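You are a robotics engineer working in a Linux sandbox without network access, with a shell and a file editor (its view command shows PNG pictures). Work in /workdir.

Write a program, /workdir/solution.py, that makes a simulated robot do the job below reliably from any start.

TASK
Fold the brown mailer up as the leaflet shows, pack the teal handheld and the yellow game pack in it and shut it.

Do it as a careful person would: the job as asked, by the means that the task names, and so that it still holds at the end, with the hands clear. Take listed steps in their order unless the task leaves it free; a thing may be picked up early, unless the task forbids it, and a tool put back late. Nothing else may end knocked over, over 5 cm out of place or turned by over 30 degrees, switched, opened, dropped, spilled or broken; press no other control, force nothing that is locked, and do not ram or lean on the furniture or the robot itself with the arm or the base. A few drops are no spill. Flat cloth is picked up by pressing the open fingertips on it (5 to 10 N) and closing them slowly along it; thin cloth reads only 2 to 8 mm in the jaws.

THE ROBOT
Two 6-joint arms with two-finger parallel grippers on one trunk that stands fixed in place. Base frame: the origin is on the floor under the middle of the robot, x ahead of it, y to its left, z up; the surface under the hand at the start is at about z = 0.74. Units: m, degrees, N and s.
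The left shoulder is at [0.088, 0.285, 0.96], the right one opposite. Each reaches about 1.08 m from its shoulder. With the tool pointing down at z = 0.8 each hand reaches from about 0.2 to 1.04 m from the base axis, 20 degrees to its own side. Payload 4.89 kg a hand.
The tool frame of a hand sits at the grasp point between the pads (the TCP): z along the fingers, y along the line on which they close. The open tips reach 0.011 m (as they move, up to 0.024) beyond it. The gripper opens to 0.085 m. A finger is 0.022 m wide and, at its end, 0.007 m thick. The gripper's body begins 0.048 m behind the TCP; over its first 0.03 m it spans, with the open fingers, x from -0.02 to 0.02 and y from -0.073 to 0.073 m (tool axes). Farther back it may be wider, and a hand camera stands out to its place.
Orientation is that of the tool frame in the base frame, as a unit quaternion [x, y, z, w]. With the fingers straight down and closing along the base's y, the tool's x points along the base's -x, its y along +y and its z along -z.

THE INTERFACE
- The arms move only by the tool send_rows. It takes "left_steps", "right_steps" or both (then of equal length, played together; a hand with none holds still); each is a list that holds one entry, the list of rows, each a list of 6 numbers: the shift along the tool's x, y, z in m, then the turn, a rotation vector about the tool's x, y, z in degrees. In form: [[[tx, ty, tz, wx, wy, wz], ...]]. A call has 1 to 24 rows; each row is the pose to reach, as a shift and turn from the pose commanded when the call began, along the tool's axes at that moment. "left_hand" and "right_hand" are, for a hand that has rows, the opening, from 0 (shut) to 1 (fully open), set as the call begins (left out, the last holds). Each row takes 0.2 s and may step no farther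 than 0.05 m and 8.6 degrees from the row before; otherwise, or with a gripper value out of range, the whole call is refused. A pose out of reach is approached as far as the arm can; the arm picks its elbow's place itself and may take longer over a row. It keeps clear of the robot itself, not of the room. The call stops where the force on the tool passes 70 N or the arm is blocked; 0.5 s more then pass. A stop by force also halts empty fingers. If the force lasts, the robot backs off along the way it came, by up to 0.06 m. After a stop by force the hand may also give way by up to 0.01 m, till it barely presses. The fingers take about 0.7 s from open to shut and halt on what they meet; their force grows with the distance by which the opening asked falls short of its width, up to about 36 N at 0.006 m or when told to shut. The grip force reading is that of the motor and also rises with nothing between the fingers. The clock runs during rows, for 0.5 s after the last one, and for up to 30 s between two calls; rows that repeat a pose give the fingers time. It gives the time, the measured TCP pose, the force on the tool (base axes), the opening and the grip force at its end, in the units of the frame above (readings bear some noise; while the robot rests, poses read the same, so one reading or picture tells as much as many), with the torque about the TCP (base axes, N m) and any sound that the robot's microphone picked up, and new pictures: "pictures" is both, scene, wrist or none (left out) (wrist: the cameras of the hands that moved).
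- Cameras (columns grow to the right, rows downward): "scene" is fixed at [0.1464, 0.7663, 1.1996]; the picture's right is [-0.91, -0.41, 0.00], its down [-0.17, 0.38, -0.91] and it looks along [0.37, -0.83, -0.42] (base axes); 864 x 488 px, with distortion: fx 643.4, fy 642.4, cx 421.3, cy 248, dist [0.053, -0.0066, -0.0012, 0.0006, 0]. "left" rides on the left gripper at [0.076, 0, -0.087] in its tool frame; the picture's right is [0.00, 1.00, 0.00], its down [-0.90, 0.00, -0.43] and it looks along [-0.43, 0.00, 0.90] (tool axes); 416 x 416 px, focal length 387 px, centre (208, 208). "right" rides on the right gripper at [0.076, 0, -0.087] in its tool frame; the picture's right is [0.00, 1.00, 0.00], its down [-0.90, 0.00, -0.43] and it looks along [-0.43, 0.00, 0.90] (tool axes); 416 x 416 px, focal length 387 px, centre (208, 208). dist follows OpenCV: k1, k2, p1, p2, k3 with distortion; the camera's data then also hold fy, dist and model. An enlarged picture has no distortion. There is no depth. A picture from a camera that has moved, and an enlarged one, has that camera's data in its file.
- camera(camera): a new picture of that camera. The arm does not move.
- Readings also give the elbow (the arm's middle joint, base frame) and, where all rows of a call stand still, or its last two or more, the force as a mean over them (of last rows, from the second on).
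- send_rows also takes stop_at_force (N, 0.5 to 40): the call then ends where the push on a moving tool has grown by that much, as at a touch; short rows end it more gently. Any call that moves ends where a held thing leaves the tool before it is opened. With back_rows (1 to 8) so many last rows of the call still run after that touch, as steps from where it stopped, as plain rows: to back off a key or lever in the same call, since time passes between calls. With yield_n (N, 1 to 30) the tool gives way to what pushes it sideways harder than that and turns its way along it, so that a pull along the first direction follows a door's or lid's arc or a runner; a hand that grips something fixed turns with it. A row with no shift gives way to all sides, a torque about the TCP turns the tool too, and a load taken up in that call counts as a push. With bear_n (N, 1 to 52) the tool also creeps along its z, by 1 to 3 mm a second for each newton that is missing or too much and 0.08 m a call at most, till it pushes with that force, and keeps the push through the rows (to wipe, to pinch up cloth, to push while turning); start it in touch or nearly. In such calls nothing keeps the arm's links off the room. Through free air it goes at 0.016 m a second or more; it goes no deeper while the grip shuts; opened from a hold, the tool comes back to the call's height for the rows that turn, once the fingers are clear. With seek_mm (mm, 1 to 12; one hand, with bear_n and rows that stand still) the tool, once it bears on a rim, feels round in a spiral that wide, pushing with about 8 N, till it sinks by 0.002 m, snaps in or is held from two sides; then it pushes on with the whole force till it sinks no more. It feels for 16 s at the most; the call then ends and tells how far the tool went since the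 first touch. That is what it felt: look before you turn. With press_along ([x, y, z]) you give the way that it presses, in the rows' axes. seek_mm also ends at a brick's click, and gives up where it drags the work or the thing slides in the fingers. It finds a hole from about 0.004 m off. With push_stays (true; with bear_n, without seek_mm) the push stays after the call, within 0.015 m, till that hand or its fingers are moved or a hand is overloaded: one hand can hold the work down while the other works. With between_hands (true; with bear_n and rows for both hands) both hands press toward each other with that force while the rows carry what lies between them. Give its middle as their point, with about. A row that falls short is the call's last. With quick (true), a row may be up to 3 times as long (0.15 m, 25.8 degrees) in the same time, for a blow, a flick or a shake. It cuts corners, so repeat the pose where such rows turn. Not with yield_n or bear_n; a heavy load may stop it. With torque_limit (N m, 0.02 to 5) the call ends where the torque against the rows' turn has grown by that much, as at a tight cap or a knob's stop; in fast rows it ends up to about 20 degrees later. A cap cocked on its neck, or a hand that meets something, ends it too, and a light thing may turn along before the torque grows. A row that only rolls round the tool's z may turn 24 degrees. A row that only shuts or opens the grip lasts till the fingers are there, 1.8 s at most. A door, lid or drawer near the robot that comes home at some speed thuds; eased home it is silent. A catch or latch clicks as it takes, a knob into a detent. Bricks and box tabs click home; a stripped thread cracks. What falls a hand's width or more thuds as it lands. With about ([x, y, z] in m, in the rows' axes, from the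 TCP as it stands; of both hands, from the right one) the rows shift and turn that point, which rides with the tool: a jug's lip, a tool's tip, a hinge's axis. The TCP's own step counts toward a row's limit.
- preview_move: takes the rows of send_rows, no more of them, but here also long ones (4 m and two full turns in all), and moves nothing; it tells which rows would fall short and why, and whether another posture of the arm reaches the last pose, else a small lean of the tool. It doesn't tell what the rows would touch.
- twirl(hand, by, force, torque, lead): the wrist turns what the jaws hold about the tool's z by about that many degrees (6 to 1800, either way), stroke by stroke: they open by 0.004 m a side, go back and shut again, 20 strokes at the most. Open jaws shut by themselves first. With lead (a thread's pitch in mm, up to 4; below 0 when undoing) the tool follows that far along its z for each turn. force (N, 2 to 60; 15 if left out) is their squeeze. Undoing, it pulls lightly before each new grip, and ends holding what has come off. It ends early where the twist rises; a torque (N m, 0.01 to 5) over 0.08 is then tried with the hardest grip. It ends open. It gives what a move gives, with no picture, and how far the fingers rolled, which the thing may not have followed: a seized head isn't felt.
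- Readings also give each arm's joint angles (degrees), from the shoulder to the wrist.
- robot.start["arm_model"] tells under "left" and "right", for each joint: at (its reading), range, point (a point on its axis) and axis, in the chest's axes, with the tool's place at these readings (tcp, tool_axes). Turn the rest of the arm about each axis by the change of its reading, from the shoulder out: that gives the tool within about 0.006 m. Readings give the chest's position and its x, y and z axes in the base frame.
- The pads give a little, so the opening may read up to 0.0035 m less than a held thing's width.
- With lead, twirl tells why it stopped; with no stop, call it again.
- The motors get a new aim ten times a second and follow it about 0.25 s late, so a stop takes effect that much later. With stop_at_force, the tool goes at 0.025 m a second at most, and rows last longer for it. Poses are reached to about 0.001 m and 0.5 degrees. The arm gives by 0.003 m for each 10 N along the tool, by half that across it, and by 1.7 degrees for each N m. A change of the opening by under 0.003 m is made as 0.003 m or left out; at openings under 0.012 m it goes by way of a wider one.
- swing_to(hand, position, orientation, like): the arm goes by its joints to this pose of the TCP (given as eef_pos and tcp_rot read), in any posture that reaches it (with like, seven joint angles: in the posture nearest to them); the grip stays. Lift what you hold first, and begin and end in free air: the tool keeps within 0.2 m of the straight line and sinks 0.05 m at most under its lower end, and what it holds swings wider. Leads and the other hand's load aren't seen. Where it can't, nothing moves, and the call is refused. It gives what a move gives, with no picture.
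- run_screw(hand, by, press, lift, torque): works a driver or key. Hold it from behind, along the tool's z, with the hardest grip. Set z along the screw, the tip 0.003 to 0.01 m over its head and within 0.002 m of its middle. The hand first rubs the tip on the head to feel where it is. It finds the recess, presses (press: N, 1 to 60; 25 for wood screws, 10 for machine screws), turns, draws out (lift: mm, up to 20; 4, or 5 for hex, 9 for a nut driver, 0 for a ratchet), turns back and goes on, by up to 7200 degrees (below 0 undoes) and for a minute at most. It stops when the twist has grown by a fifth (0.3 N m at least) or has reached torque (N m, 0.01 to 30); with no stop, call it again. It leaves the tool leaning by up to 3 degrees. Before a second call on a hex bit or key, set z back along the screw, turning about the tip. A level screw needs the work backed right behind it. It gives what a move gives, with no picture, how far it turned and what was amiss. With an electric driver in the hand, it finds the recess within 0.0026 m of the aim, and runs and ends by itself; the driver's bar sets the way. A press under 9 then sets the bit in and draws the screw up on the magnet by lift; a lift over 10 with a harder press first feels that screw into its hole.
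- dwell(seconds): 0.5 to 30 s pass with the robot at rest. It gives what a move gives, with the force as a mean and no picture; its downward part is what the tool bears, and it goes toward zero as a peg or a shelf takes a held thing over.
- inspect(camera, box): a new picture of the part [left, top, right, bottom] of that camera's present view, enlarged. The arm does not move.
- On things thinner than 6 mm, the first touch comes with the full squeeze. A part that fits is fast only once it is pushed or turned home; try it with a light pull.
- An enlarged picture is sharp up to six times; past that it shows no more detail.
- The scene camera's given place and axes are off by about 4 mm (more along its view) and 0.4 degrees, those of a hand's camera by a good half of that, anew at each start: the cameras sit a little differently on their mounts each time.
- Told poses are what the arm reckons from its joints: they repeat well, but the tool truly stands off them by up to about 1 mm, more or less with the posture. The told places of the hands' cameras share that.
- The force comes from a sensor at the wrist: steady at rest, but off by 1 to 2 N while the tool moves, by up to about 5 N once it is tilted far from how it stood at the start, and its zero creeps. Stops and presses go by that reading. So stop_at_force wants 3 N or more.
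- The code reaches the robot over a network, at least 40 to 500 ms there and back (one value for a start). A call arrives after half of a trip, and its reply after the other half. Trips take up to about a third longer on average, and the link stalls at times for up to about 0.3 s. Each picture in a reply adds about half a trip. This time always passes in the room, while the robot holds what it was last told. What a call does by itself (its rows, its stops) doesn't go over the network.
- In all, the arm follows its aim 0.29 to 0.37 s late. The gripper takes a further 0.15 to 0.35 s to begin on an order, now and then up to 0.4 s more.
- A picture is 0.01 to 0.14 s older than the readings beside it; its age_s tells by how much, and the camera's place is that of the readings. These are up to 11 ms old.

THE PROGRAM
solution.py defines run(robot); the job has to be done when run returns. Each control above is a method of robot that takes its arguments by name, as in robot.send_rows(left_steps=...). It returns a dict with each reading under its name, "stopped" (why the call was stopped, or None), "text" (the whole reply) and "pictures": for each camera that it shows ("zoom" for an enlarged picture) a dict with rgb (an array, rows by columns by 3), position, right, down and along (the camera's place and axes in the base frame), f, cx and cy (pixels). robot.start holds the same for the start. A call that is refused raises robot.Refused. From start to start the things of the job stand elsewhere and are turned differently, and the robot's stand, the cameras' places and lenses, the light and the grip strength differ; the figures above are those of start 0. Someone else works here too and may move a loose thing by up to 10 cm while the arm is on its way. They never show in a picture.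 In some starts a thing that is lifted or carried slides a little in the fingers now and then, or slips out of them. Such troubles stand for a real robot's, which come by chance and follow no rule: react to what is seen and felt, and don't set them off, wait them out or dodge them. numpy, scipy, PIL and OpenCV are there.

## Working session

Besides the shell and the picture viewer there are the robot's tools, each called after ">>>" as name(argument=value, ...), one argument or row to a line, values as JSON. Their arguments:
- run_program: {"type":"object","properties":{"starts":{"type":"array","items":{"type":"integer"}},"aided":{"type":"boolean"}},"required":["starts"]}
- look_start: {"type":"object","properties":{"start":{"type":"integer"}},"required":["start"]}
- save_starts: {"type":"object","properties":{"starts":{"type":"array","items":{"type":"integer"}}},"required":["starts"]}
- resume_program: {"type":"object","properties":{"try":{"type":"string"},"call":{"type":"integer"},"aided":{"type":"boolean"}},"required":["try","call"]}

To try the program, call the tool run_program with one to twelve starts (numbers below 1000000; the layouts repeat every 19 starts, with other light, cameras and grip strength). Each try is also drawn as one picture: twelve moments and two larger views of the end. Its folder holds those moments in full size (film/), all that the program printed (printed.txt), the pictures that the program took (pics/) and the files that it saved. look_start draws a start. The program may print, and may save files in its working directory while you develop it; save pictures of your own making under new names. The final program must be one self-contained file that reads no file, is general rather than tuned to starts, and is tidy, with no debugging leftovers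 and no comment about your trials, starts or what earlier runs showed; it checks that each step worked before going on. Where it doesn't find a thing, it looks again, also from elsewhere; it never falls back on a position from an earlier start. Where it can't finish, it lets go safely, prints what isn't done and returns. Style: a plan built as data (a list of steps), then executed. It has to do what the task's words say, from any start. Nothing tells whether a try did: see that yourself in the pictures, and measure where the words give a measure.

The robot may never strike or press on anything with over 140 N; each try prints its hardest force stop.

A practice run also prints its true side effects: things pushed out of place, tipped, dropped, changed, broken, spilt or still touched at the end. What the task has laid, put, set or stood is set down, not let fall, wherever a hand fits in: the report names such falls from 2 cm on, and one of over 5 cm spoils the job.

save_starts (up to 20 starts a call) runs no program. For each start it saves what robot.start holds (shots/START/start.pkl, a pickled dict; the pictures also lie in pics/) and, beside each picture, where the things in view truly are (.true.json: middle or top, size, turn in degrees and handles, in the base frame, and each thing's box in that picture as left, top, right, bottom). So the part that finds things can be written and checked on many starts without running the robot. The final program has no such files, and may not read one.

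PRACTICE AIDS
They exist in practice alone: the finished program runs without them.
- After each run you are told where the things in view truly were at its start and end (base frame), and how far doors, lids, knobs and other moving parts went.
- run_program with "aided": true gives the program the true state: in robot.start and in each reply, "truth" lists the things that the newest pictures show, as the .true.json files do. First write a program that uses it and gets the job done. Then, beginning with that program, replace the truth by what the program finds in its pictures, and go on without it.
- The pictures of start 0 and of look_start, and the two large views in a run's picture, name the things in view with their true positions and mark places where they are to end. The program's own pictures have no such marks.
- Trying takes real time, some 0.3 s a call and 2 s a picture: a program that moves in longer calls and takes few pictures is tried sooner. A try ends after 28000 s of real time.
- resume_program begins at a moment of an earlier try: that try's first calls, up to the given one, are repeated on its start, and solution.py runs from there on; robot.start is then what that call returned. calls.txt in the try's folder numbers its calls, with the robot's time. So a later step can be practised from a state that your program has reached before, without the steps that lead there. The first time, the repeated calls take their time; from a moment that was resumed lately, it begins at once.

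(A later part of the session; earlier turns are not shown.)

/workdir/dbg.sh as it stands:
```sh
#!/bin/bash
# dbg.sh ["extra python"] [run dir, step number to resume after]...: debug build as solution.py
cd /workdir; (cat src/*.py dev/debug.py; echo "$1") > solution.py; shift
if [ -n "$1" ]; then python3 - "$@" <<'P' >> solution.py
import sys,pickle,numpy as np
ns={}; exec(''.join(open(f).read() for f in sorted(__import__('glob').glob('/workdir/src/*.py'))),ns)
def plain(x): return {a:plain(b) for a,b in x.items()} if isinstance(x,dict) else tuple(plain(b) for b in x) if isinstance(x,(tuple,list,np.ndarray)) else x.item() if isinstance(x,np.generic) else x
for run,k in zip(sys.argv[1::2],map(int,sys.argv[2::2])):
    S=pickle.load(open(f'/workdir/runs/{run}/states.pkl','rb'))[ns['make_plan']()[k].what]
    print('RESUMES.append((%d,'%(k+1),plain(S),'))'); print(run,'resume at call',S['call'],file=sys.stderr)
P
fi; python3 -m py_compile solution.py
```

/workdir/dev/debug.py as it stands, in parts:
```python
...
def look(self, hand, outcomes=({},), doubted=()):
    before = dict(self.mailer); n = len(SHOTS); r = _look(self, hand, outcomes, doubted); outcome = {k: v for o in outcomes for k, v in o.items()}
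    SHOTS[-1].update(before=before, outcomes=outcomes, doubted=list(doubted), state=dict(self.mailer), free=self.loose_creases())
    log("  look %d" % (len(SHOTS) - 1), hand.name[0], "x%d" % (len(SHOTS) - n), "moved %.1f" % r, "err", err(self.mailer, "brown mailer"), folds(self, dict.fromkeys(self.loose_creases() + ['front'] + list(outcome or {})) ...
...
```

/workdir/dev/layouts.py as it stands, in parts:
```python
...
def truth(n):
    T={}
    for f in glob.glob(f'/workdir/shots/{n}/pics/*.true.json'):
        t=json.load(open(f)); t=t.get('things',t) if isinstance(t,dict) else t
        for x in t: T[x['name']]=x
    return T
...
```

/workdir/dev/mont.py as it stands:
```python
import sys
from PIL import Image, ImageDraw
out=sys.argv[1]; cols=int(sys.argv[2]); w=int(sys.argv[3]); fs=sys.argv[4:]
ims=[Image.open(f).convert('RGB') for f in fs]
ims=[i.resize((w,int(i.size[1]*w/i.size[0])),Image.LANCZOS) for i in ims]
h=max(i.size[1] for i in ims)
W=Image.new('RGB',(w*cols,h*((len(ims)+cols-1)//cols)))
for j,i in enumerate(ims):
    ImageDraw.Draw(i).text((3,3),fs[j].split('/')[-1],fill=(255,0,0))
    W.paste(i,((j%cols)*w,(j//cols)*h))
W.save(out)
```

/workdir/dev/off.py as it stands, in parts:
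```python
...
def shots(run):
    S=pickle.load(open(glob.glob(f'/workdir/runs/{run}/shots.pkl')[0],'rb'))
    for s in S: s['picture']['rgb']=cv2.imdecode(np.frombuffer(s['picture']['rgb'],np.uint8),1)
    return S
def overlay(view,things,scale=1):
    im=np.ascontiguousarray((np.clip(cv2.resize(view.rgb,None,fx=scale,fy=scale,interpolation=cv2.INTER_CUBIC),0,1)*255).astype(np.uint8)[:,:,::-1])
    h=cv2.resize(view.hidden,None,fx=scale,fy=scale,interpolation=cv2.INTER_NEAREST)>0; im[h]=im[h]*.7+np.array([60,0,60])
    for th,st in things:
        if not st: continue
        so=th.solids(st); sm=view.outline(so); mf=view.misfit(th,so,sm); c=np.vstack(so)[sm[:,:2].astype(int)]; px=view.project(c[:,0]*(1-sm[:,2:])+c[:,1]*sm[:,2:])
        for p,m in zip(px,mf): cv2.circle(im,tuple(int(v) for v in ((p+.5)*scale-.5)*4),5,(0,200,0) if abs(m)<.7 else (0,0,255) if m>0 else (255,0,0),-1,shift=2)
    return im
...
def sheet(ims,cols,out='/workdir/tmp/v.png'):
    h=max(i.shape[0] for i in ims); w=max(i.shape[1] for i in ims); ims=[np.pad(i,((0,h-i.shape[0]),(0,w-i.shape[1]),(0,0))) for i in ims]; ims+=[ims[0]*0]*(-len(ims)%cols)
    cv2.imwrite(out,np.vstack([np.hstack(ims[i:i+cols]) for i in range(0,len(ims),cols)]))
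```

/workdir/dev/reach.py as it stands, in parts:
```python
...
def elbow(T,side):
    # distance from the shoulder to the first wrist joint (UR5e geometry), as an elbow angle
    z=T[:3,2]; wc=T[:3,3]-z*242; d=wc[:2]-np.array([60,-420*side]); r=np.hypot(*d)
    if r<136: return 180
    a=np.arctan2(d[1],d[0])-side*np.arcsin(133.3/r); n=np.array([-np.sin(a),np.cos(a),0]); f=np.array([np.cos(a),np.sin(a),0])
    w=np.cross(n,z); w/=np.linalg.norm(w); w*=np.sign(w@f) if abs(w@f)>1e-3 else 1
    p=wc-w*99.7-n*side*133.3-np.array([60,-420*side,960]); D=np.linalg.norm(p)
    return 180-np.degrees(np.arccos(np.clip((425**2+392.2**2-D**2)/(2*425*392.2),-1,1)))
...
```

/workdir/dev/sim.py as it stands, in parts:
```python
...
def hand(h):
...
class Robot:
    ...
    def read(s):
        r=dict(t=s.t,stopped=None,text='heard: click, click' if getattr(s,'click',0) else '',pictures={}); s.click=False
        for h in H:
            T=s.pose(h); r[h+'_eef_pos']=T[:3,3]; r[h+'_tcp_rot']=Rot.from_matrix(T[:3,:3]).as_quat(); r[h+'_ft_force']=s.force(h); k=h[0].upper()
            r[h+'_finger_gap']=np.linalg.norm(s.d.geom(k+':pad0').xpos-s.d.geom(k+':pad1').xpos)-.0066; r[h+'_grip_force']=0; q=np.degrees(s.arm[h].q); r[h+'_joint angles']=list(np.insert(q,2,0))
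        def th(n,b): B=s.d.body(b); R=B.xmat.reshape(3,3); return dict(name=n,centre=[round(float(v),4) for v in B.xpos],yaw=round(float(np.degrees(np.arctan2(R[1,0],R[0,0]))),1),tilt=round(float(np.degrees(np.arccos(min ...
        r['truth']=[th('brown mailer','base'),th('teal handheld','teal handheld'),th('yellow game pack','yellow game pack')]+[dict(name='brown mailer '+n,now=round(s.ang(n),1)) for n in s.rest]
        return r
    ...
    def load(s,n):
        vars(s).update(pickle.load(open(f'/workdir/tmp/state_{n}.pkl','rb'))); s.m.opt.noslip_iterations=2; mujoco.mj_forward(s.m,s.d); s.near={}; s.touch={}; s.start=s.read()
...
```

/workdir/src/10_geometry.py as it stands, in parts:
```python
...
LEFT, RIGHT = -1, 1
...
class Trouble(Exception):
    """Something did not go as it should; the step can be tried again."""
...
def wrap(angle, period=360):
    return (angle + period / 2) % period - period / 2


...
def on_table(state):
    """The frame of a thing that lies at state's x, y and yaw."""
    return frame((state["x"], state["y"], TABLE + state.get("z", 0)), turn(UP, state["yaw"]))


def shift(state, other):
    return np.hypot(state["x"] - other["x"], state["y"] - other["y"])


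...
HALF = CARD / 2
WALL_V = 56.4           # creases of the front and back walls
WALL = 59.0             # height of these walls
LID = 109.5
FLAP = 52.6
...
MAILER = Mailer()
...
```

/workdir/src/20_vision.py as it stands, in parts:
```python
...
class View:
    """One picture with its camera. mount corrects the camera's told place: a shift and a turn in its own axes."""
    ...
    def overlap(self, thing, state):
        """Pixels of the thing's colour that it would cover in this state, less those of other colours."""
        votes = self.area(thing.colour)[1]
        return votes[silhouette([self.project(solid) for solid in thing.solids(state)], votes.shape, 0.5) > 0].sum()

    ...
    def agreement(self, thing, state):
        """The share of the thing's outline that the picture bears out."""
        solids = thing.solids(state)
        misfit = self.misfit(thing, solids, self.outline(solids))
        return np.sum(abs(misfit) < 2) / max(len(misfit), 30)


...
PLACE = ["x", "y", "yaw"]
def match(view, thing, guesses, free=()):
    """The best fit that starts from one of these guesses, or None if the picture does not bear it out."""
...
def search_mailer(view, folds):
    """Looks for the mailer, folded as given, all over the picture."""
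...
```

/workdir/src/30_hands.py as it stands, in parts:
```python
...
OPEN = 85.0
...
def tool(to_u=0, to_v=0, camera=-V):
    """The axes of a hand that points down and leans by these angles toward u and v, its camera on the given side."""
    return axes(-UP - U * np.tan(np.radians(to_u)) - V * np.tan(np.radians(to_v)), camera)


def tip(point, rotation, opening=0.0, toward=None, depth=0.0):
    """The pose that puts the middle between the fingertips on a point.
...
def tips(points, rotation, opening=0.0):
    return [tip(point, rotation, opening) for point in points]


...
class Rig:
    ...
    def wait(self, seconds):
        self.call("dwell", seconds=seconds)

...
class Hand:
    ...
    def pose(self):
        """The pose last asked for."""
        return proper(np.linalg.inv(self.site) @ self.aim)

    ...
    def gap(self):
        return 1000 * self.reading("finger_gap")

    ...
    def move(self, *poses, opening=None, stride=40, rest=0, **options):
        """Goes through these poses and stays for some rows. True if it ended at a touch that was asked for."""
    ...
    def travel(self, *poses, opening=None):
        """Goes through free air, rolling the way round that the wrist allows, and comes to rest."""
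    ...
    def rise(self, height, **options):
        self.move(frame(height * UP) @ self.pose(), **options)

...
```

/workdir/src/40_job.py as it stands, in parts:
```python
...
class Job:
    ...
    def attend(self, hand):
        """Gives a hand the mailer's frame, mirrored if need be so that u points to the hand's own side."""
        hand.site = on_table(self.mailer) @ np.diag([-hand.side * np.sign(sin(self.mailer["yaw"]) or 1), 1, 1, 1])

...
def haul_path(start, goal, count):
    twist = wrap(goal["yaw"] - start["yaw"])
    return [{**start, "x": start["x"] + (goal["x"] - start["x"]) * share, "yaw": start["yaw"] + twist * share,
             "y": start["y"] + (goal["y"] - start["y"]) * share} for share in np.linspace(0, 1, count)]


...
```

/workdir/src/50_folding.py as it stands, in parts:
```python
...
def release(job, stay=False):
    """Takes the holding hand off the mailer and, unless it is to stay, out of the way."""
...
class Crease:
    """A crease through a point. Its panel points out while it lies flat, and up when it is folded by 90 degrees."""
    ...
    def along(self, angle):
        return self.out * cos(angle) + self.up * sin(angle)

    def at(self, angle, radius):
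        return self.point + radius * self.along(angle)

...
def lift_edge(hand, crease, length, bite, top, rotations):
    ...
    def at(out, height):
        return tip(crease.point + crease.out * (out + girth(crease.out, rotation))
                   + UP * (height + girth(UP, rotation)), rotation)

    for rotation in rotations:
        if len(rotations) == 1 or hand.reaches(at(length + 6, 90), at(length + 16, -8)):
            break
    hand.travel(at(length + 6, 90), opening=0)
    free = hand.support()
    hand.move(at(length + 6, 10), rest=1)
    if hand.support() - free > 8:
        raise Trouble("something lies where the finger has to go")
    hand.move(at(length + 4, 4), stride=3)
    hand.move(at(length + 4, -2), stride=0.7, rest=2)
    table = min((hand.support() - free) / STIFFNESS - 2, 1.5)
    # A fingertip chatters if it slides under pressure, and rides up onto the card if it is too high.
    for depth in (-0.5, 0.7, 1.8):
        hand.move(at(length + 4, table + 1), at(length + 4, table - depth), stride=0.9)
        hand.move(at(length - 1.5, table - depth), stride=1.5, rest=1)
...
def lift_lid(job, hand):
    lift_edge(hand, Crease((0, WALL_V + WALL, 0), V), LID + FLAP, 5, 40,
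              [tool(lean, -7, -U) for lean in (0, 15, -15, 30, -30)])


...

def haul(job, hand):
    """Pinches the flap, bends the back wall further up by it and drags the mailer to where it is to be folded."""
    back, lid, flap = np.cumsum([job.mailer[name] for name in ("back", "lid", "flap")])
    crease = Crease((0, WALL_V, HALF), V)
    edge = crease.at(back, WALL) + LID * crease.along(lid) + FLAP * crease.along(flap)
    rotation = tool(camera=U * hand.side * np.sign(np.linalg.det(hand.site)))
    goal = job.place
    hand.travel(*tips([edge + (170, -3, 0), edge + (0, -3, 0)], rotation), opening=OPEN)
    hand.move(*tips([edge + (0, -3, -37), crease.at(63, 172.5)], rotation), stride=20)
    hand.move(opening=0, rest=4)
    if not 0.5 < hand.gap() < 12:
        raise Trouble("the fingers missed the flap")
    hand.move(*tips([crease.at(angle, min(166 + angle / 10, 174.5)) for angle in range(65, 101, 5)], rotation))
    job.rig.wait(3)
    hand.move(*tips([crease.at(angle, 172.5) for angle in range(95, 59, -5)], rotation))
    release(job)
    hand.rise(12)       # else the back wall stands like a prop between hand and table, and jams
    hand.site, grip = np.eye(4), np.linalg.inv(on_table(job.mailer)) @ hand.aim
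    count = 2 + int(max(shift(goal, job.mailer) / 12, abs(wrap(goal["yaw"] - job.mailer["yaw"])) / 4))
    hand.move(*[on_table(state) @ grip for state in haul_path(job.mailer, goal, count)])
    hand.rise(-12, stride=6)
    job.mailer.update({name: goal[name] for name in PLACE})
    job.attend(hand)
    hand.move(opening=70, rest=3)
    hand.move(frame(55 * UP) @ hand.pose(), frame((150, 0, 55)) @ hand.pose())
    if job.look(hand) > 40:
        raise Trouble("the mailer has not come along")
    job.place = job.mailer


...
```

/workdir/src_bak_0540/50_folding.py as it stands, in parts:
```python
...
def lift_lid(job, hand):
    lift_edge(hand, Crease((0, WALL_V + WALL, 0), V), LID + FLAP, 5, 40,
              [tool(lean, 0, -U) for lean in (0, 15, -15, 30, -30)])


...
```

```bash
cd /workdir && cut -c1-170 runs/061_start33/log.txt | tail -16; echo; cut -c1-170 runs/062_start40/log.txt | head -22;  grep -A16 "== bring" runs/062_start40/log.txt | tail -4 >/dev/null; tail -22 runs/062_start40/log.txt | cut -c1-170; echo; cut -c1-170 runs/063_start34/log.txt | grep -v look; python3 - <<'E'
import pickle
S=pickle.load(open('runs/063_start34/shots.pkl','rb'))
print([s['truth'].get('mailer leaflet',{}).get('centre') for s in S])
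E
ls runs/062_start40/film
```

```text
  look 1 r x1 moved 0.5 err (0.9 -0.1 -0.1) lid=-25/-25 flap=7/9 back=86/86 front=91/79
  #129 275s r 8 tip [231.3  -0.1  89.9] F [-0.8 -0.1  0.2] g0.0 other 39
  #130 277s r 3 tip [229.5  -0.3  10.4] F [-0.1  0.2  0. ] g0.0 other 39
  #131 278s r 3 tip [227.2  -0.2   4.3] F [-0.4 -0.   0.1] g0.0 other 40
  #132 281s r 11 tip [227.   -0.9   0.3] F [ 0.  -2.6  5.4] g0.0 other 39
  #133 283s r 4 tip [226.9  -0.3   0.6] F [-0.7 -0.1  0.1] g0.0 other 40
  #134 284s r 5 tip [224.1  -0.1   0.7] F [ 7.5  1.3 -0.1] g0.0 other 39
  #135 286s r 5 tip [224.2  -0.1   0.2] F [ 7.6 -0.3  7.9] g0.0 other 39
  #136 292s r 24 tip [192.5  -0.3  52.3] F [ 4.6 -0.4  5.9] g0.0 other 39
  #137 293s r 3 tip [223.   -0.7 130.4] F [-0.6 -0.1 -0.7] g0.0 other 39
  #138 296s r 8 tip [ 302. -145. 1037.] F [ 0.8 -0.1 -0.2] g85.3 other 39
  look 2 r x1 moved 0.5 err (0.2 0.2 -0.2) lid=-25/-25 flap=8/9 back=85/86 front=91/79 ri=23/24
==>  @406,-30,-90 
  #140 297s l 1 tip [28.3  0.8  6.5] F [1.3 0.8 9.8] g0.0 other -0
  #141 299s l 5 tip [ 72.4   1.5 130.3] F [-0.1 -0.1  0.1] g0.0 other 0
  #142 301s l 6 tip [ 302.   86. 1018.] F [0.  0.2 0.4] g85.3 other -0

== bring the mailer square before the robot
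  #89 192s r 20 tip [  0.6 203.3 175.3] F [-0.3 -0.7  0.5] g85.3 other 40
  #90 194s r 6 tip [  0.1 134.2 167.8] F [0.1 0.6 0. ] g85.3 other 40
  #91 197s r 5 tip [  0.  133.5 154.1] F [-1.2 -2.5  0.4] g2.8 other 40
  #92 200s r 8 tip [ -0.2  26.6 172.4] F [ 0.1  4.3 -8.8] g2.8 other 41
  #93 204s r 0 tip [ -0.2  26.5 172.4] F [ 0.8  3.8 -9. ] g2.8 other 41
  #94 206s r 8 tip [ -0.1 140.5 151.7] F [-2.8 -5.8 -5.1] g2.8 other 40
  #95 207s l 1 tip [ -2.2 -28.3   4.5] F [-1.4 -0.5 14.4] g0.0 other -4
  #96 209s l 5 tip [ 60.4 -23.4 116.2] F [ 1.   0.4 -0.1] g0.0 other 2
  #97 213s l 14 tip [ 407.   -2. 1012.] F [-0.3  0.3  0.1] g85.3 other 2
  #98 214s r 1 tip [  0.5 142.1 162.7] F [ 0.1 -0.6  0.2] g2.8 other 0
  #99 220s r 24 tip [ 581. -167.  905.] F [-1.3 -3.6  7.2] g3.1 other 0
  #100 224s r 12 tip [615. -31. 905.] F [ 0.9 -2.5  5.6] g3.1 other 0
  #101 225s r 2 tip [615. -31. 894.] F [ 0.4 -4.8  7.4] g3.1 other 0
  #102 229s r 4 tip [  1.6 144.5 163.4] F [0.4 0.3 0.7] g70.4 other 0
  #103 232s r 6 tip [150.1 142.8 213.1] F [-0.6  0.3 -0.2] g70.4 other 1
  #104 234s r 8 tip [ 367. -146. 1036.] F [ 0.5 -0.4 -0.6] g85.3 other 0
  look 0 r x1 moved 147.0 err (-0.0 1.2 0.1) lid=18/26 flap=1/-9 back=47/47 front=0/1
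==> FAILED @566,-73,-111 
  #106 236s l 3 tip [ 462.   43. 1037.] F [-1.   0.1  0.3] g85.3 other -1
  #107 238s r 4 tip [ 462. -189. 1037.] F [-0.4 -0.7  0.1] g85.3 other 0
== bring the mailer square before the robot
  #184 409s l 8 tip [ -1.1 -27.6   8.4] F [ 0.7 -1.   0.3] g0.0 other -0
  #185 411s l 6 tip [ -0.8 -27.7   4.2] F [  0.8 -10.9  39.5] g0.0 other -0
  look 17 r x1 moved 0.6 err (0.2 0.5 -0.3) lid=31/32 flap=-0/-9 back=48/48 front=0/1
  #187 416s r 12 tip [  0.2 122.7 217.5] F [ 0.2 -0.2 -0.1] g85.3 other 40
  #188 418s r 3 tip [ -0.4 134.7 168. ] F [-0.1 -0.4  0. ] g85.3 other 40
  #189 421s r 5 tip [ -0.3 134.7 154.2] F [ 0.1 -3.   0.2] g2.8 other 39
  #190 424s r 8 tip [ -0.3  27.1 172. ] F [-3.5  3.4 -3.3] g2.8 other 39
  #191 427s r 0 tip [ -0.3  27.1 172. ] F [-3.2  3.2 -3.3] g2.8 other 39
  #192 430s r 8 tip [ -0.2 142.3 150.1] F [ 1.3 -2.1 -0.6] g2.8 other 39
  #193 431s l 1 tip [ -1.1 -26.8   4.4] F [-0.7 -0.7 10.4] g0.0 other -1
  #194 433s l 5 tip [ 59.7 -22.9 119.1] F [ 1.  -1.2 -0.4] g0.0 other 1
  #195 436s l 8 tip [ 459.   52. 1016.] F [0.1 0.6 0.4] g85.3 other 1
  #196 438s r 1 tip [ -0.5 142.9 162. ] F [ 0.1 -0.2 -0.3] g2.8 other 0
  #197 441s r 10 tip [613. -30. 904.] F [ 1.9 -2.   3.8] g3.1 other 0
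  #198 442s r 2 tip [614. -30. 893.] F [ 1.5 -3.1  6.1] g3.1 other 0
  #199 446s r 4 tip [  0.4 143.8 160.8] F [-0.3  0.3  0.8] g70.7 other 0
  #200 448s r 6 tip [149.8 143.3 213.5] F [-0.  -0.3  0.2] g70.7 other 0
  #201 450s r 8 tip [ 367. -146. 1035.] F [ 0.7 -0.2 -0.4] g85.3 other 1
  look 18 r x1 moved 88.0 err (0.5 1.4 -0.3) lid=31/34 flap=-1/-2 back=50/48 front=0/1
==> FAILED @557,-31,-90 
  #203 453s l 2 tip [ 454.   86. 1036.] F [-0.4 -0.1  0.4] g85.3 other -0
  #204 455s r 4 tip [ 453. -147. 1037.] F [ 0.5 -0.7 -0.5] g85.3 other 0

== lift the lid's edge
  #14 20s r 8 tip [ 60.3 -23.8 140.1] F [-0.8 -1.6  1.5] g0.0 other 1
  #16 23s r 8 tip [ -0.6 -28.3   9.2] F [-0.4 -1.3  1.4] g0.0 other 1
  #17 25s r 6 tip [ -0.1 -28.1   4.4] F [-0.8 -6.7 42.1] g0.0 other 1
  #19 preview every row is in reach
  #20 30s l 21 tip [  1.4 287.5  89.1] F [-0.   0.1  0.9] g0.0 other 39
  #21 32s l 3 tip [ -0.9 288.3  13.7] F [ 0.5 -3.1  7.5] g0.0 other 39
  #22 33s l 3 tip [ -1.1 285.4   8.6] F [ 1.5 -4.   9.5] g0.0 other 38
  #23 36s l 11 tip [ -1.5 285.1   6.9] F [ 4.5 -9.8 20.1] g0.0 other 38
  #24 38s l 6 tip [ -1.5 285.5   6. ] F [-0.6 -4.7  8.2] g0.0 other 38
  #25 39s l 5 tip [ -0.9 281.9   3.4] F [-0.4  1.1  1.6] g0.0 other 39
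  #26 41s l 5 tip [ -0.7 281.7   2.7] F [0.1 1.1 4.9] g0.0 other 39
  #27 46s l 20 tip [ -0.9 242.  105.7] F [-0.1  0.5  0.5] g0.0 other 39
  #28 47s l 3 tip [ -0.9 283.3 131.4] F [-0.1  0.8  0.7] g0.0 other 39
  #29 preview every row is in reach
  #30 49s l 6 tip [200.1 284.4 131.4] F [-0.3  0.1  0.8] g0.0 other 38
  #31 54s l 21 tip [ 267.   28. 1037.] F [0.6 0.3 0.9] g85.3 other 39
==> FAILED @356,-90,278 
  #33 56s r 1 tip [ -0.4 -27.9   5.4] F [-0.2  0.2  3.6] g0.0 other 1
  #34 57s r 5 tip [ 60.4 -23.6 123.9] F [-1.1 -1.3  0.5] g0.0 other 1
  #35 60s r 8 tip [ 266. -206. 1020.] F [-1.1  0.6  0. ] g85.3 other 1
== lift the lid's edge
  #37 62s r 8 tip [ 60.6 -22.8 139.7] F [-0.6 -1.7  1.7] g0.0 other 1
  #39 65s r 8 tip [  0.3 -28.4   9. ] F [-0.3 -1.3  1.3] g0.0 other 1
  #40 67s r 6 tip [  0.3 -27.8   4.3] F [-1.  -6.2 39. ] g0.0 other 1
  #42 preview every row is in reach
  #43 72s l 21 tip [ -0.2 289.1  90.8] F [0.3 0.5 0.7] g0.0 other 39
  #44 74s l 4 tip [  0.3 288.6  12.2] F [ 0.9 -2.   5. ] g0.0 other 39
  #45 75s l 3 tip [ -0.1 286.3   7.8] F [ 1.  -3.7  9.3] g0.0 other 39
  #46 78s l 11 tip [ -0.1 285.9   6.2] F [ 4.2 -8.2 18.3] g0.0 other 38
  #47 80s l 6 tip [ -0.1 286.    6. ] F [-0.3 -4.5 10.1] g0.0 other 38
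  #48 82s l 5 tip [  0.2 282.2   2.3] F [-0.   0.9  0.7] g0.0 other 39
  #49 84s l 5 tip [  0.3 282.    1.3] F [-0.3  2.7  1.8] g0.0 other 39
  #50 88s l 20 tip [  0.5 245.  106.3] F [0.7 8.  3.8] g0.0 other 39
  #51 90s l 3 tip [  0.5 283.1 130.1] F [-0.1  0.3  0.2] g0.0 other 39
  #52 preview every row is in reach
  #53 92s l 5 tip [198.8 283.8 129.6] F [-0.4  0.2  0.8] g0.0 other 40
  #54 97s l 21 tip [ 267.   27. 1036.] F [1.3 0.3 0.8] g85.3 other 39
==>  @356,-89,278 
  #56 99s r 1 tip [  0.3 -27.8   5.6] F [-1.6 -0.4  4.3] g0.0 other 1
  #57 100s r 5 tip [ 60.2 -23.4 123.7] F [-0.9 -1.4  1. ] g0.0 other 1
  #58 103s r 8 tip [ 266. -205. 1020.] F [-1.4  0.8  0.1] g84.8 other 1
[None, None, [0.739, -0.14, 0.873], [0.739, -0.14, 0.873], [0.739, -0.14, 0.873], [0.739, -0.14, 0.873], [0.74, -0.14, 0.873]]
00_0s.png
01_27s.png
02_51s.png
03_70s.png
04_95s.png
05_121s.png
06_156s.png
07_204s.png
08_257s.png
09_304s.png
10_378s.png
11_455s.png
```

```bash
cd /workdir && python3 - <<'E'
p='src/50_folding.py'; s=open(p).read()
s=s.replace("[tool(lean, -7, -U) for lean in (0, 15, -15, 30, -30)]","[tool(lean, 0, -U) for lean in (0, 15, -15, 30, -30)]")
s=s.replace("""    hand.move(at(length + 6, 10), rest=1)
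""","""    hand.move(at(length + 5, 10), stride=20, rest=1)
""")
old=s[s.index("def haul(job, hand):"):s.index("    if job.look(hand) > 40:")]
new='''def haul(job, hand):
    """Pinches the flap, bends the back wall further up by it and carries the mailer to where it is to be folded."""
    back, lid, flap = np.cumsum([job.mailer[name] for name in ("back", "lid", "flap")])
    crease, goal = Crease((0, WALL_V, HALF), V), job.place
    edge = crease.at(back, WALL) + LID * crease.along(lid) + FLAP * crease.along(flap)
    upright, slanted = (tool(0, lean, U * hand.side * np.sign(np.linalg.det(hand.site))) for lean in (0, 24))
    hand.travel(*tips([edge + (170, -3, 0), edge + (0, -3, 0)], upright), opening=OPEN)
    hand.move(*tips([edge + (0, -3, -37), crease.at(63, 172.5)], upright), stride=20)
    hand.move(opening=0, rest=4)
    if not 0.5 < hand.gap() < 12:
        raise Trouble("the fingers missed the flap")
    hand.move(*tips([crease.at(angle, min(166 + angle / 10, 174.5)) for angle in range(65, 101, 5)], upright))
    job.rig.wait(3)
    # Held at the flap's own slant, the mailer hangs level; otherwise its front edge digs into the table.
    hand.move(*tips([crease.at(angle, 172.5) for angle in range(95, 69, -5)], upright),
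              tip(crease.at(58, 171.5), slanted))
    release(job)
    hand.rise(15)
    hand.site, grip = np.eye(4), np.linalg.inv(on_table(job.mailer)) @ hand.aim
    count = 2 + int(max(shift(goal, job.mailer) / 12, abs(wrap(goal["yaw"] - job.mailer["yaw"])) / 4))
    hand.move(*[on_table(state) @ grip for state in haul_path(job.mailer, goal, count)])
    hand.rise(-15, stride=6)
    job.mailer.update({name: goal[name] for name in PLACE})
    job.attend(hand)
    hand.move(opening=70, rest=3)
    hand.move(*tips([crease.at(63, 185), crease.at(68, 225), crease.at(68, 225) + 150 * U], upright))
'''
s=s.replace(old,new)
open(p,'w').write(s)
E
cat > tmp/a.py <<'E'
import sys; sys.path.insert(0,'/workdir/dev'); from reach import *; from layouts import truth
for n in range(19):
    T=truth(n); m=dict(x=T['brown mailer']['centre'][0]*1e3,y=T['brown mailer']['centre'][1]*1e3,yaw=T['brown mailer']['yaw'])
    side=LEFT if wrap(m['yaw']+90)>0 else RIGHT; c=Crease((0,WALL_V,HALF),V)
    print(n,side,[round(max(elbow(on_table(s)@tip(c.at(58,171.5),tool(0,l,U*side)),side) for s in haul_path(m,dict(x=430,y=0,yaw=-90),9))) for l in (0,12,24)])
E
python3 tmp/a.py | tr '\n' ';'; ./dbg.sh "COUNT=1; TRIES=1; PEEK=['back','lid','flap','front']" 060_start40 3
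```

```text
0 1 [89, 78, 67];1 1 [95, 86, 76];2 1 [132, 141, 150];3 1 [96, 89, 82];4 1 [89, 78, 67];5 1 [99, 92, 84];6 -1 [107, 100, 93];7 1 [97, 89, 80];8 -1 [110, 108, 105];9 -1 [117, 111, 105];10 -1 [89, 78, 67];11 1 [93, 84, 75];12 -1 [99, 93, 86];13 1 [98, 91, 83];14 1 [108, 101, 92];15 -1 [90, 83, 75];16 1 [100, 94, 88];17 1 [106, 98, 90];18 -1 [89, 81, 72];060_start40 resume at call 88
```

>>> resume_program(
  try="060_start40",
  call=88,
  aided=true,
)

```text
start 40: the program ran to its end; ended at 260 s after 39 calls; force stops 0; side effects: none; picture: runs/064_start40/film.png
truly, at the start (base frame, m): brown mailer middle [0.509, -0.121, 0.741], turned 131.0 degrees; teal handheld middle [0.65, -0.34, 0.749], turned 50.0 degrees; brown mailer inside top [0.506, -0.123, 0.743], turned 131.0 degrees; yellow game pack middle [0.494, 0.152, 0.748], turned -14.0 degrees; yellow cloth middle [0.64, -0.513, 0.756], its own corners [[0.615, -0.445, 0.741], [0.564, -0.528, 0.741], [0.694, -0.633, 0.741], [0.734, -0.455, 0.741]], 34% lying open; brown mailer right front ear middle [0.496, 0.024, 0.741], turned to -0.0 degrees (shut 90.0, open 0.0); brown mailer front wall middle [0.573, -0.064, 0.741], turned to 0.0 degrees (shut 90.0, open 0.0); brown mailer right outer wall middle [0.426, -0.026, 0.741], turned to -0.0 degrees (shut 90.0, open 0.0); brown mailer right wall top middle [0.405, -0.001, 0.741], turned to 0.0 degrees (shut 90.0, open 0.0); brown mailer left inner wall middle [0.634, -0.265, 0.741], turned to 0.0 degrees (shut 90.0, open 0.0); brown mailer right inner wall middle [0.384, 0.023, 0.741], turned to 0.0 degrees (shut 90.0, open 0.0); brown mailer left lid wing middle [0.449, -0.313, 0.741], turned to 0.0 degrees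 (shut 90.0, open 0.0); brown mailer left back ear middle [0.522, -0.265, 0.741], turned to 0.0 degrees (shut 90.0, open 0.0); brown mailer left wall top middle [0.613, -0.24, 0.741], turned to 0.0 degrees (shut 90.0, open 0.0); brown mailer left outer wall middle [0.591, -0.215, 0.741], turned to -0.0 degrees (shut 90.0, open 0.0); brown mailer right back ear middle [0.368, -0.087, 0.741], turned to 0.0 degrees (shut 90.0, open 0.0)
truly, at the end (base frame, m): brown mailer middle [0.617, 0.164, 0.741], turned 166.0 degrees; teal handheld middle [0.674, -0.346, 0.749], turned 50.0 degrees; brown mailer inside top [0.616, 0.16, 0.743], turned 166.0 degrees; yellow game pack middle [0.763, 0.045, 0.748], turned -93.0 degrees; brown mailer tuck flap middle [0.576, -0.003, 0.896], turned to 1.2 degrees (shut 90.0, open 0.0); brown mailer right lid wing middle [0.483, 0.063, 0.828], turned to -0.0 degrees (shut 90.0, open 0.0); brown mailer lid middle [0.587, 0.038, 0.828], turned to 14.7 degrees (shut 90.0, open 0.0); brown mailer left lid wing middle [0.69, 0.013, 0.828], turned to -0.0 degrees (shut 90.0, open 0.0); brown mailer right back ear middle [0.485, 0.117, 0.761], turned to -0.0 degrees (shut 90.0, open 0.0); brown mailer back wall middle [0.599, 0.088, 0.762], turned to 42.7 degrees (shut 90.0, open 0.0); brown mailer right front ear middle [0.523, 0.274, 0.742], turned to 0.0 degrees (shut 90.0, open 0.0); brown mailer right outer wall middle [0.495, 0.194, 0.742], turned to 0.3 degrees (shut 90.0, open 0.0); brown mailer right wall top middle [0.463, 0.201, 0.742], turned to -0.3 degrees (shut 90.0, open 0.0); brown mailer right inner wall middle [0.432, 0.209, 0.742], turned to -0.3 degrees (shut 90.0, open 0.0); brown mailer front wall middle [0.637, 0.248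, 0.742], turned to 0.7 degrees (shut 90.0, open 0.0); brown mailer left back ear middle [0.713, 0.062, 0.761], turned to -0.0 degrees (shut 90.0, open 0.0)
truly, parts that move: brown mailer right front ear turns from 90 (shut) to 0 (open) degrees: -0 at the start, -0 to -0 on the way, 0 at the end; brown mailer front wall turns from 90 (shut) to 0 (open) degrees: 0 at the start, 0 to 0.8 on the way, 0.7 at the end; brown mailer right outer wall turns from 90 (shut) to 0 (open) degrees: -0 at the start, -0 to 0.3 on the way, 0.3 at the end; brown mailer right wall top turns from 90 (shut) to 0 (open) degrees: 0 at the start, -0.3 to 0 on the way, -0.3 at the end; brown mailer left inner wall turns from 90 (shut) to 0 (open) degrees: 0 at the start, 0 to 1.1 on the way, 1.1 at the end; brown mailer right inner wall turns from 90 (shut) to 0 (open) degrees: 0 at the start, -0.3 to 0 on the way, -0.3 at the end; brown mailer left lid wing turns from 90 (shut) to 0 (open) degrees: 0 at the start, 0 to 0 on the way, -0 at the end; brown mailer left back ear turns from 90 (shut) to 0 (open) degrees: 0 at the start, 0 to 0 on the way, -0 at the end
#123 252s bring the mailer square befo FAILED @617,168,-13 (-0.4 4.4 -179.0) back=0/43 
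Trying to bring the mailer square before the robot: the mailer has not come along
Not done: bring the mailer square before the robot
```

```bash
cd /workdir && cut -c1-220 runs/064_start40/log.txt | head -24; python3 dev/mont.py tmp/v.png 3 620 $(ls runs/064_start40/pics/*scene.png | tail -20 | sed -n '5p;8p;9p;10p;11p;12p;13p;14p;15p')
```

```text
== bring the mailer square before the robot
  #89 192s r 20 tip [  0.9 202.9 175.4] F [ 0.1 -0.2  0.6] g85.3 other 41 | b=35 l=16 f=1 f=0 [0.509, -0.121, 0.741] 131.0
  #91 195s r 6 tip [ -0.2 134.7 167.6] F [-0.7  0.5  0.5] g85.3 other 41 | b=42 l=20 f=1 f=0 [0.509, -0.121, 0.741] 131.0
  #93 198s r 5 tip [ -0.2 134.1 153.6] F [-1.4 -2.2  0.1] g2.8 other 40 | b=48 l=23 f=19 f=0 [0.509, -0.121, 0.741] 131.0
  #95 201s r 8 tip [ -0.2  26.8 170.7] F [ 1.3  3.2 -2.8] g2.8 other 40 | b=90 l=17 f=-15 f=0 [0.509, -0.121, 0.741] 131.0
  #97 206s r 0 tip [ -0.3  26.6 170.8] F [ 0.8  2.8 -2.8] g2.8 other 40 | b=90 l=16 f=-15 f=0 [0.509, -0.121, 0.741] 131.0
  #99 209s r 10 tip [ -0.3 148.1 147.3] F [3.4 2.3 2.9] g2.8 other 40 | b=44 l=21 f=1 f=0 [0.509, -0.121, 0.741] 131.0
  #101 211s l 1 tip [ -1.9 -28.5   4.3] F [ 0.8 -0.7 14.1] g0.0 other 3 | b=44 l=21 f=1 f=0 [0.509, -0.121, 0.741] 131.0
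  #103 214s l 5 tip [ 60.6 -23.8 115.8] F [ 0.8  0.1 -0.1] g0.0 other 3 | b=44 l=21 f=1 f=0 [0.51, -0.12, 0.742] 131.0
  #105 218s l 14 tip [ 407.   -2. 1012.] F [ 0.2  0.6 -0.3] g85.3 other 3 | b=44 l=20 f=2 [0.51, -0.12, 0.742] 131.0
  #107 220s r 1 tip [ -0.3 147.7 160.9] F [ 0.9 -0.4 -1.1] g2.8 other -0 | b=45 l=16 f=1 [0.507, -0.123, 0.748] 131.0
  #109 226s r 24 tip [ 583. -169.  900.] F [-1.  -0.5  0.7] g2.8 other 0 | b=50 l=15 f=-1 f=1 [0.489, -0.068, 0.746] -137.0
  #111 230s r 12 tip [617. -30. 899.] F [-0.6  1.4  0.9] g2.8 other 0 | b=50 l=15 f=-1 f=1 [0.479, -0.032, 0.746] -89.0
  #113 232s r 3 tip [618. -30. 886.] F [1.6 0.4 5.6] g2.8 other 0 | b=44 l=20 f=1 f=1 [0.47, -0.03, 0.742] -90.0
  #115 237s r 4 tip [ -0.3 151.  153.2] F [-1.4  0.2  1.1] g70.1 other 0 | b=45 l=16 f=1 f=1 [0.469, -0.03, 0.741] -90.0
  #117 244s r 24 tip [ -0.7 140.6 171.4] F [ 0.4  1.  -0.1] g70.1 other 0 | b=42 l=14 f=1 [0.616, 0.163, 0.741] 167.0
  #119 247s r 7 tip [149.7 140.8 216.4] F [-0.7 -0.1  0.1] g70.1 other 0 | b=43 l=15 f=1 [0.617, 0.164, 0.741] 166.0
  #121 252s r 20 tip [ 367. -145. 1036.] F [ 1.2 -0.6  0.2] g85.3 other -0 | b=43 l=15 f=1 f=1 [0.617, 0.164, 0.741] 166.0
  look 0 r x1 moved 400.7 err (-0.4 4.4 -179.0) lid=-33/15 flap=0/1 back=0/43 front=0/1
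==> FAILED @617,168,-13 
  #124 256s l 9 tip [ 513.  256. 1037.] F [-0.3  0.1  0.2] g85.3 other 0 | b=43 l=15 f=1 f=1 [0.617, 0.164, 0.741] 166.0
  #126 260s r 8 tip [ 513.   52. 1036.] F [-0.2 -1.5 -0.3] g85.3 other 0 | b=43 l=15 f=1 f=1 [0.617, 0.164, 0.741] 166.0
```

View /workdir/tmp/v.png

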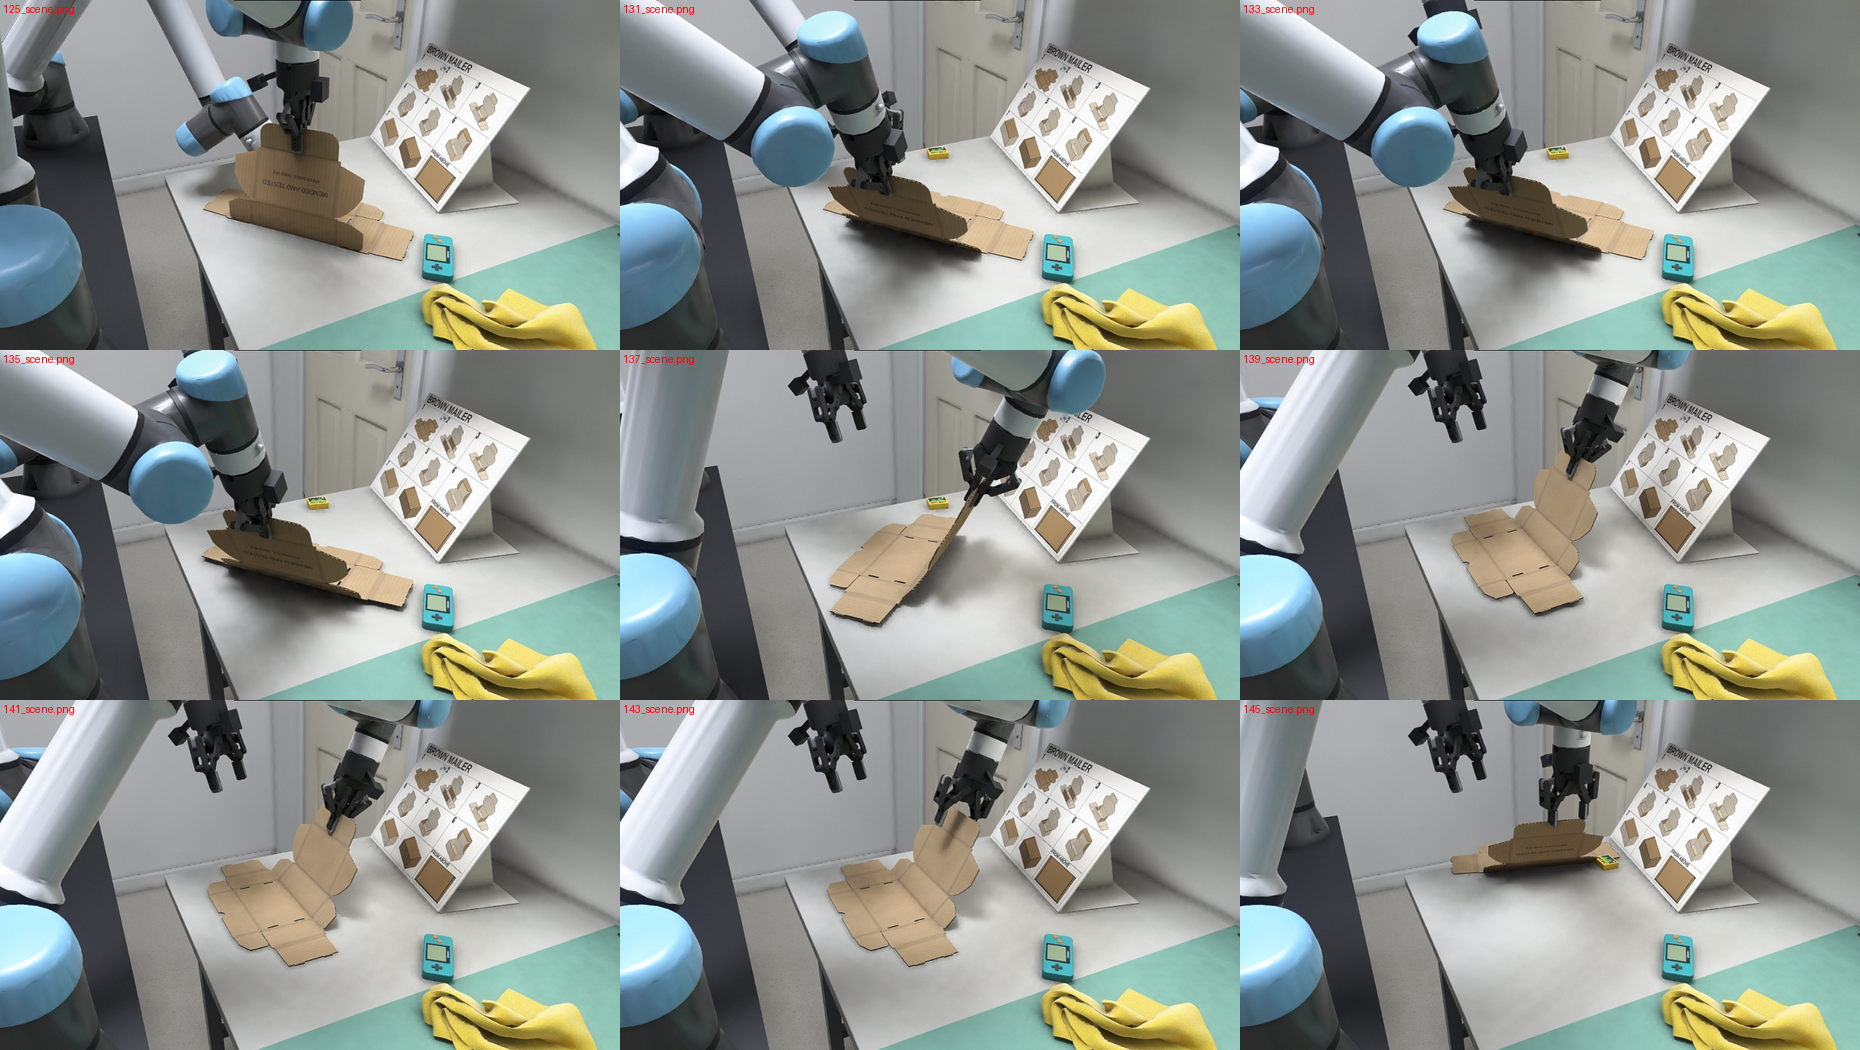

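```bash
cd /workdir && python3 - <<'E'
p='src/50_folding.py'; s=open(p).read()
s=s.replace("""    hand.move(*tips([crease.at(63, 185), crease.at(68, 225), crease.at(68, 225) + 150 * U], upright))
""","""    upright = tool(camera=hand.pose()[:3, 0])
    hand.move(*tips([crease.at(63, 185), crease.at(68, 225), crease.at(68, 225) + 150 * U], upright))
""")
open(p,'w').write(s)
E
cat > tmp/a.py <<'E'
import sys; sys.path.insert(0,'dev')
from off import *
s=shots('064_start40')[0]; v=View(s['picture'],s['mount'],s['occluders'])
g=[{**s['before'],**o} for o in s['outcomes']]; free=list(dict.fromkeys(s['free']+s['doubted']))
a=match(v,MAILER,g,free); b=search_mailer(v,g[0])
for st in (a,b):
    if st: print({k:round(st[k]) for k in PLACE+free}, v.agreement(MAILER,st), v.overlap(MAILER,st))
sheet([overlay(v,[(MAILER,a)],2),overlay(v,[(MAILER,b)],2)],2)
import collections
A=collections.defaultdict(list)
for r in ['056_start20','056_start21','056_start24','056_start26','056_start29','060_start32','060_start35','060_start37']:
    o=[]
    for s in shots(r):
        if 'state' in s: v=View(s['picture'],s['mount'],s['occluders']); o.append(v.agreement(MAILER,s['state']))
    print(r,np.percentile(o,[0,5,25,50]))
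E
python3 tmp/a.py; ./dbg.sh "COUNT=3; TRIES=2" 060_start40 3
```

```text
{'x': 617, 'y': 168, 'yaw': -13, 'lid': -33, 'flap': 0, 'back': 0} 0.6363636363636364 2682.5
{'x': 617, 'y': 174, 'yaw': 166, 'lid': 17, 'flap': 1, 'back': 35} 0.7687861271676301 3734.75
056_start20 [0.91 0.94 0.95 0.97]
056_start21 [0.91 0.93 0.94 0.96]
056_start24 [0.91 0.92 0.95 0.96]
056_start26 [0.76 0.92 0.94 0.96]
056_start29 [0.91 0.94 0.96 0.96]
060_start32 [0.88 0.89 0.93 0.95]
060_start35 [0.9  0.93 0.96 0.98]
060_start37 [0.93 0.94 0.95 0.96]060_start40 resume at call 88
```

>>> resume_program(
  try="060_start40",
  call=88,
  aided=true,
)

```text
start 40: the program ran to its end; ended at 316 s after 51 calls; force stops 0; side effects: none; picture: runs/065_start40/film.png
truly, at the start (base frame, m): brown mailer middle [0.509, -0.121, 0.741], turned 131.0 degrees; teal handheld middle [0.65, -0.34, 0.749], turned 50.0 degrees; brown mailer inside top [0.506, -0.123, 0.743], turned 131.0 degrees; yellow game pack middle [0.494, 0.152, 0.748], turned -14.0 degrees; yellow cloth middle [0.64, -0.513, 0.756], its own corners [[0.615, -0.445, 0.741], [0.564, -0.528, 0.741], [0.694, -0.633, 0.741], [0.734, -0.455, 0.741]], 34% lying open; brown mailer right front ear middle [0.496, 0.024, 0.741], turned to -0.0 degrees (shut 90.0, open 0.0); brown mailer front wall middle [0.573, -0.064, 0.741], turned to 0.0 degrees (shut 90.0, open 0.0); brown mailer right outer wall middle [0.426, -0.026, 0.741], turned to -0.0 degrees (shut 90.0, open 0.0); brown mailer right wall top middle [0.405, -0.001, 0.741], turned to 0.0 degrees (shut 90.0, open 0.0); brown mailer left inner wall middle [0.634, -0.265, 0.741], turned to 0.0 degrees (shut 90.0, open 0.0); brown mailer right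 inner wall middle [0.384, 0.023, 0.741], turned to 0.0 degrees (shut 90.0, open 0.0); brown mailer left lid wing middle [0.449, -0.313, 0.741], turned to 0.0 degrees (shut 90.0, open 0.0); brown mailer left back ear middle [0.522, -0.265, 0.741], turned to 0.0 degrees (shut 90.0, open 0.0); brown mailer left wall top middle [0.613, -0.24, 0.741], turned to 0.0 degrees (shut 90.0, open 0.0); brown mailer left outer wall middle [0.591, -0.215, 0.741], turned to -0.0 degrees (shut 90.0, open 0.0); brown mailer right back ear middle [0.368, -0.087, 0.741], turned to 0.0 degrees (shut 90.0, open 0.0)
truly, at the end (base frame, m): brown mailer middle [0.473, -0.03, 0.741], turned -90.0 degrees; teal handheld middle [0.674, -0.346, 0.749], turned 50.0 degrees; brown mailer inside top [0.477, -0.03, 0.743], turned -90.0 degrees; brown mailer left lid wing middle [0.561, 0.076, 0.849], turned to -0.0 degrees (shut 90.0, open 0.0); brown mailer left front ear middle [0.391, 0.087, 0.753], turned to 0.5 degrees (shut 90.0, open 0.0); brown mailer right lid wing middle [0.562, -0.136, 0.849], turned to -0.0 degrees (shut 90.0, open 0.0); brown mailer tuck flap middle [0.6, -0.03, 0.919], turned to 0.9 degrees (shut 90.0, open 0.0); brown mailer lid middle [0.561, -0.03, 0.848], turned to -24.0 degrees (shut 90.0, open 0.0); brown mailer right front ear middle [0.391, -0.148, 0.753], turned to 0.0 degrees (shut 90.0, open 0.0); brown mailer front wall middle [0.39, -0.031, 0.753], turned to 23.1 degrees (shut 90.0, open 0.0); brown mailer left outer wall middle [0.473, 0.095, 0.742], turned to 0.4 degrees (shut 90.0, open 0.0); brown mailer left wall top middle [0.473, 0.128, 0.742], turned to -0.0 degrees (shut 90.0, open 0.0); brown mailer left back ear middle [0.543, 0.085,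 0.769], turned to -24.9 degrees (shut 90.0, open 0.0); brown mailer left inner wall middle [0.473, 0.16, 0.742], turned to -0.0 degrees (shut 90.0, open 0.0); brown mailer right outer wall middle [0.474, -0.156, 0.742], turned to 0.3 degrees (shut 90.0, open 0.0); brown mailer right wall top middle [0.474, -0.189, 0.742], turned to -0.0 degrees (shut 90.0, open 0.0)
truly, parts that move: brown mailer right front ear turns from 90 (shut) to 0 (open) degrees: -0 at the start, -0 to -0 on the way, 0 at the end; brown mailer front wall turns from 90 (shut) to 0 (open) degrees: 0 at the start, 0 to 50.9 on the way, 23.1 at the end; brown mailer right outer wall turns from 90 (shut) to 0 (open) degrees: -0 at the start, -0 to 0.3 on the way, 0.3 at the end; brown mailer right wall top turns from 90 (shut) to 0 (open) degrees: 0 at the start, 0 to 0 on the way, -0 at the end; brown mailer left inner wall turns from 90 (shut) to 0 (open) degrees: 0 at the start, 0 to 0 on the way, -0 at the end; brown mailer right inner wall turns from 90 (shut) to 0 (open) degrees: 0 at the start, 0 to 0 on the way, -0 at the end; brown mailer left lid wing turns from 90 (shut) to 0 (open) degrees: 0 at the start, 0 to 0 on the way, -0 at the end; brown mailer left back ear turns from 90 (shut) to 0 (open) degrees: 0 at the start, -50.8 to 0 on the way, -24.9 at the end
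#106 236s bring the mailer square befo  @473,-29,-90 (0.5 1.4 0.2) back=47/46 
#122 272s lift the front wall  @473,-29,-90 (0.4 1.0 0.1) front=23/23 
#136 309s fold the back wall up  @473,-29,-90 (0.5 0.9 0.1) back=84/85 lid=-21/-24 
The mailer is folded, packed and shut.
```

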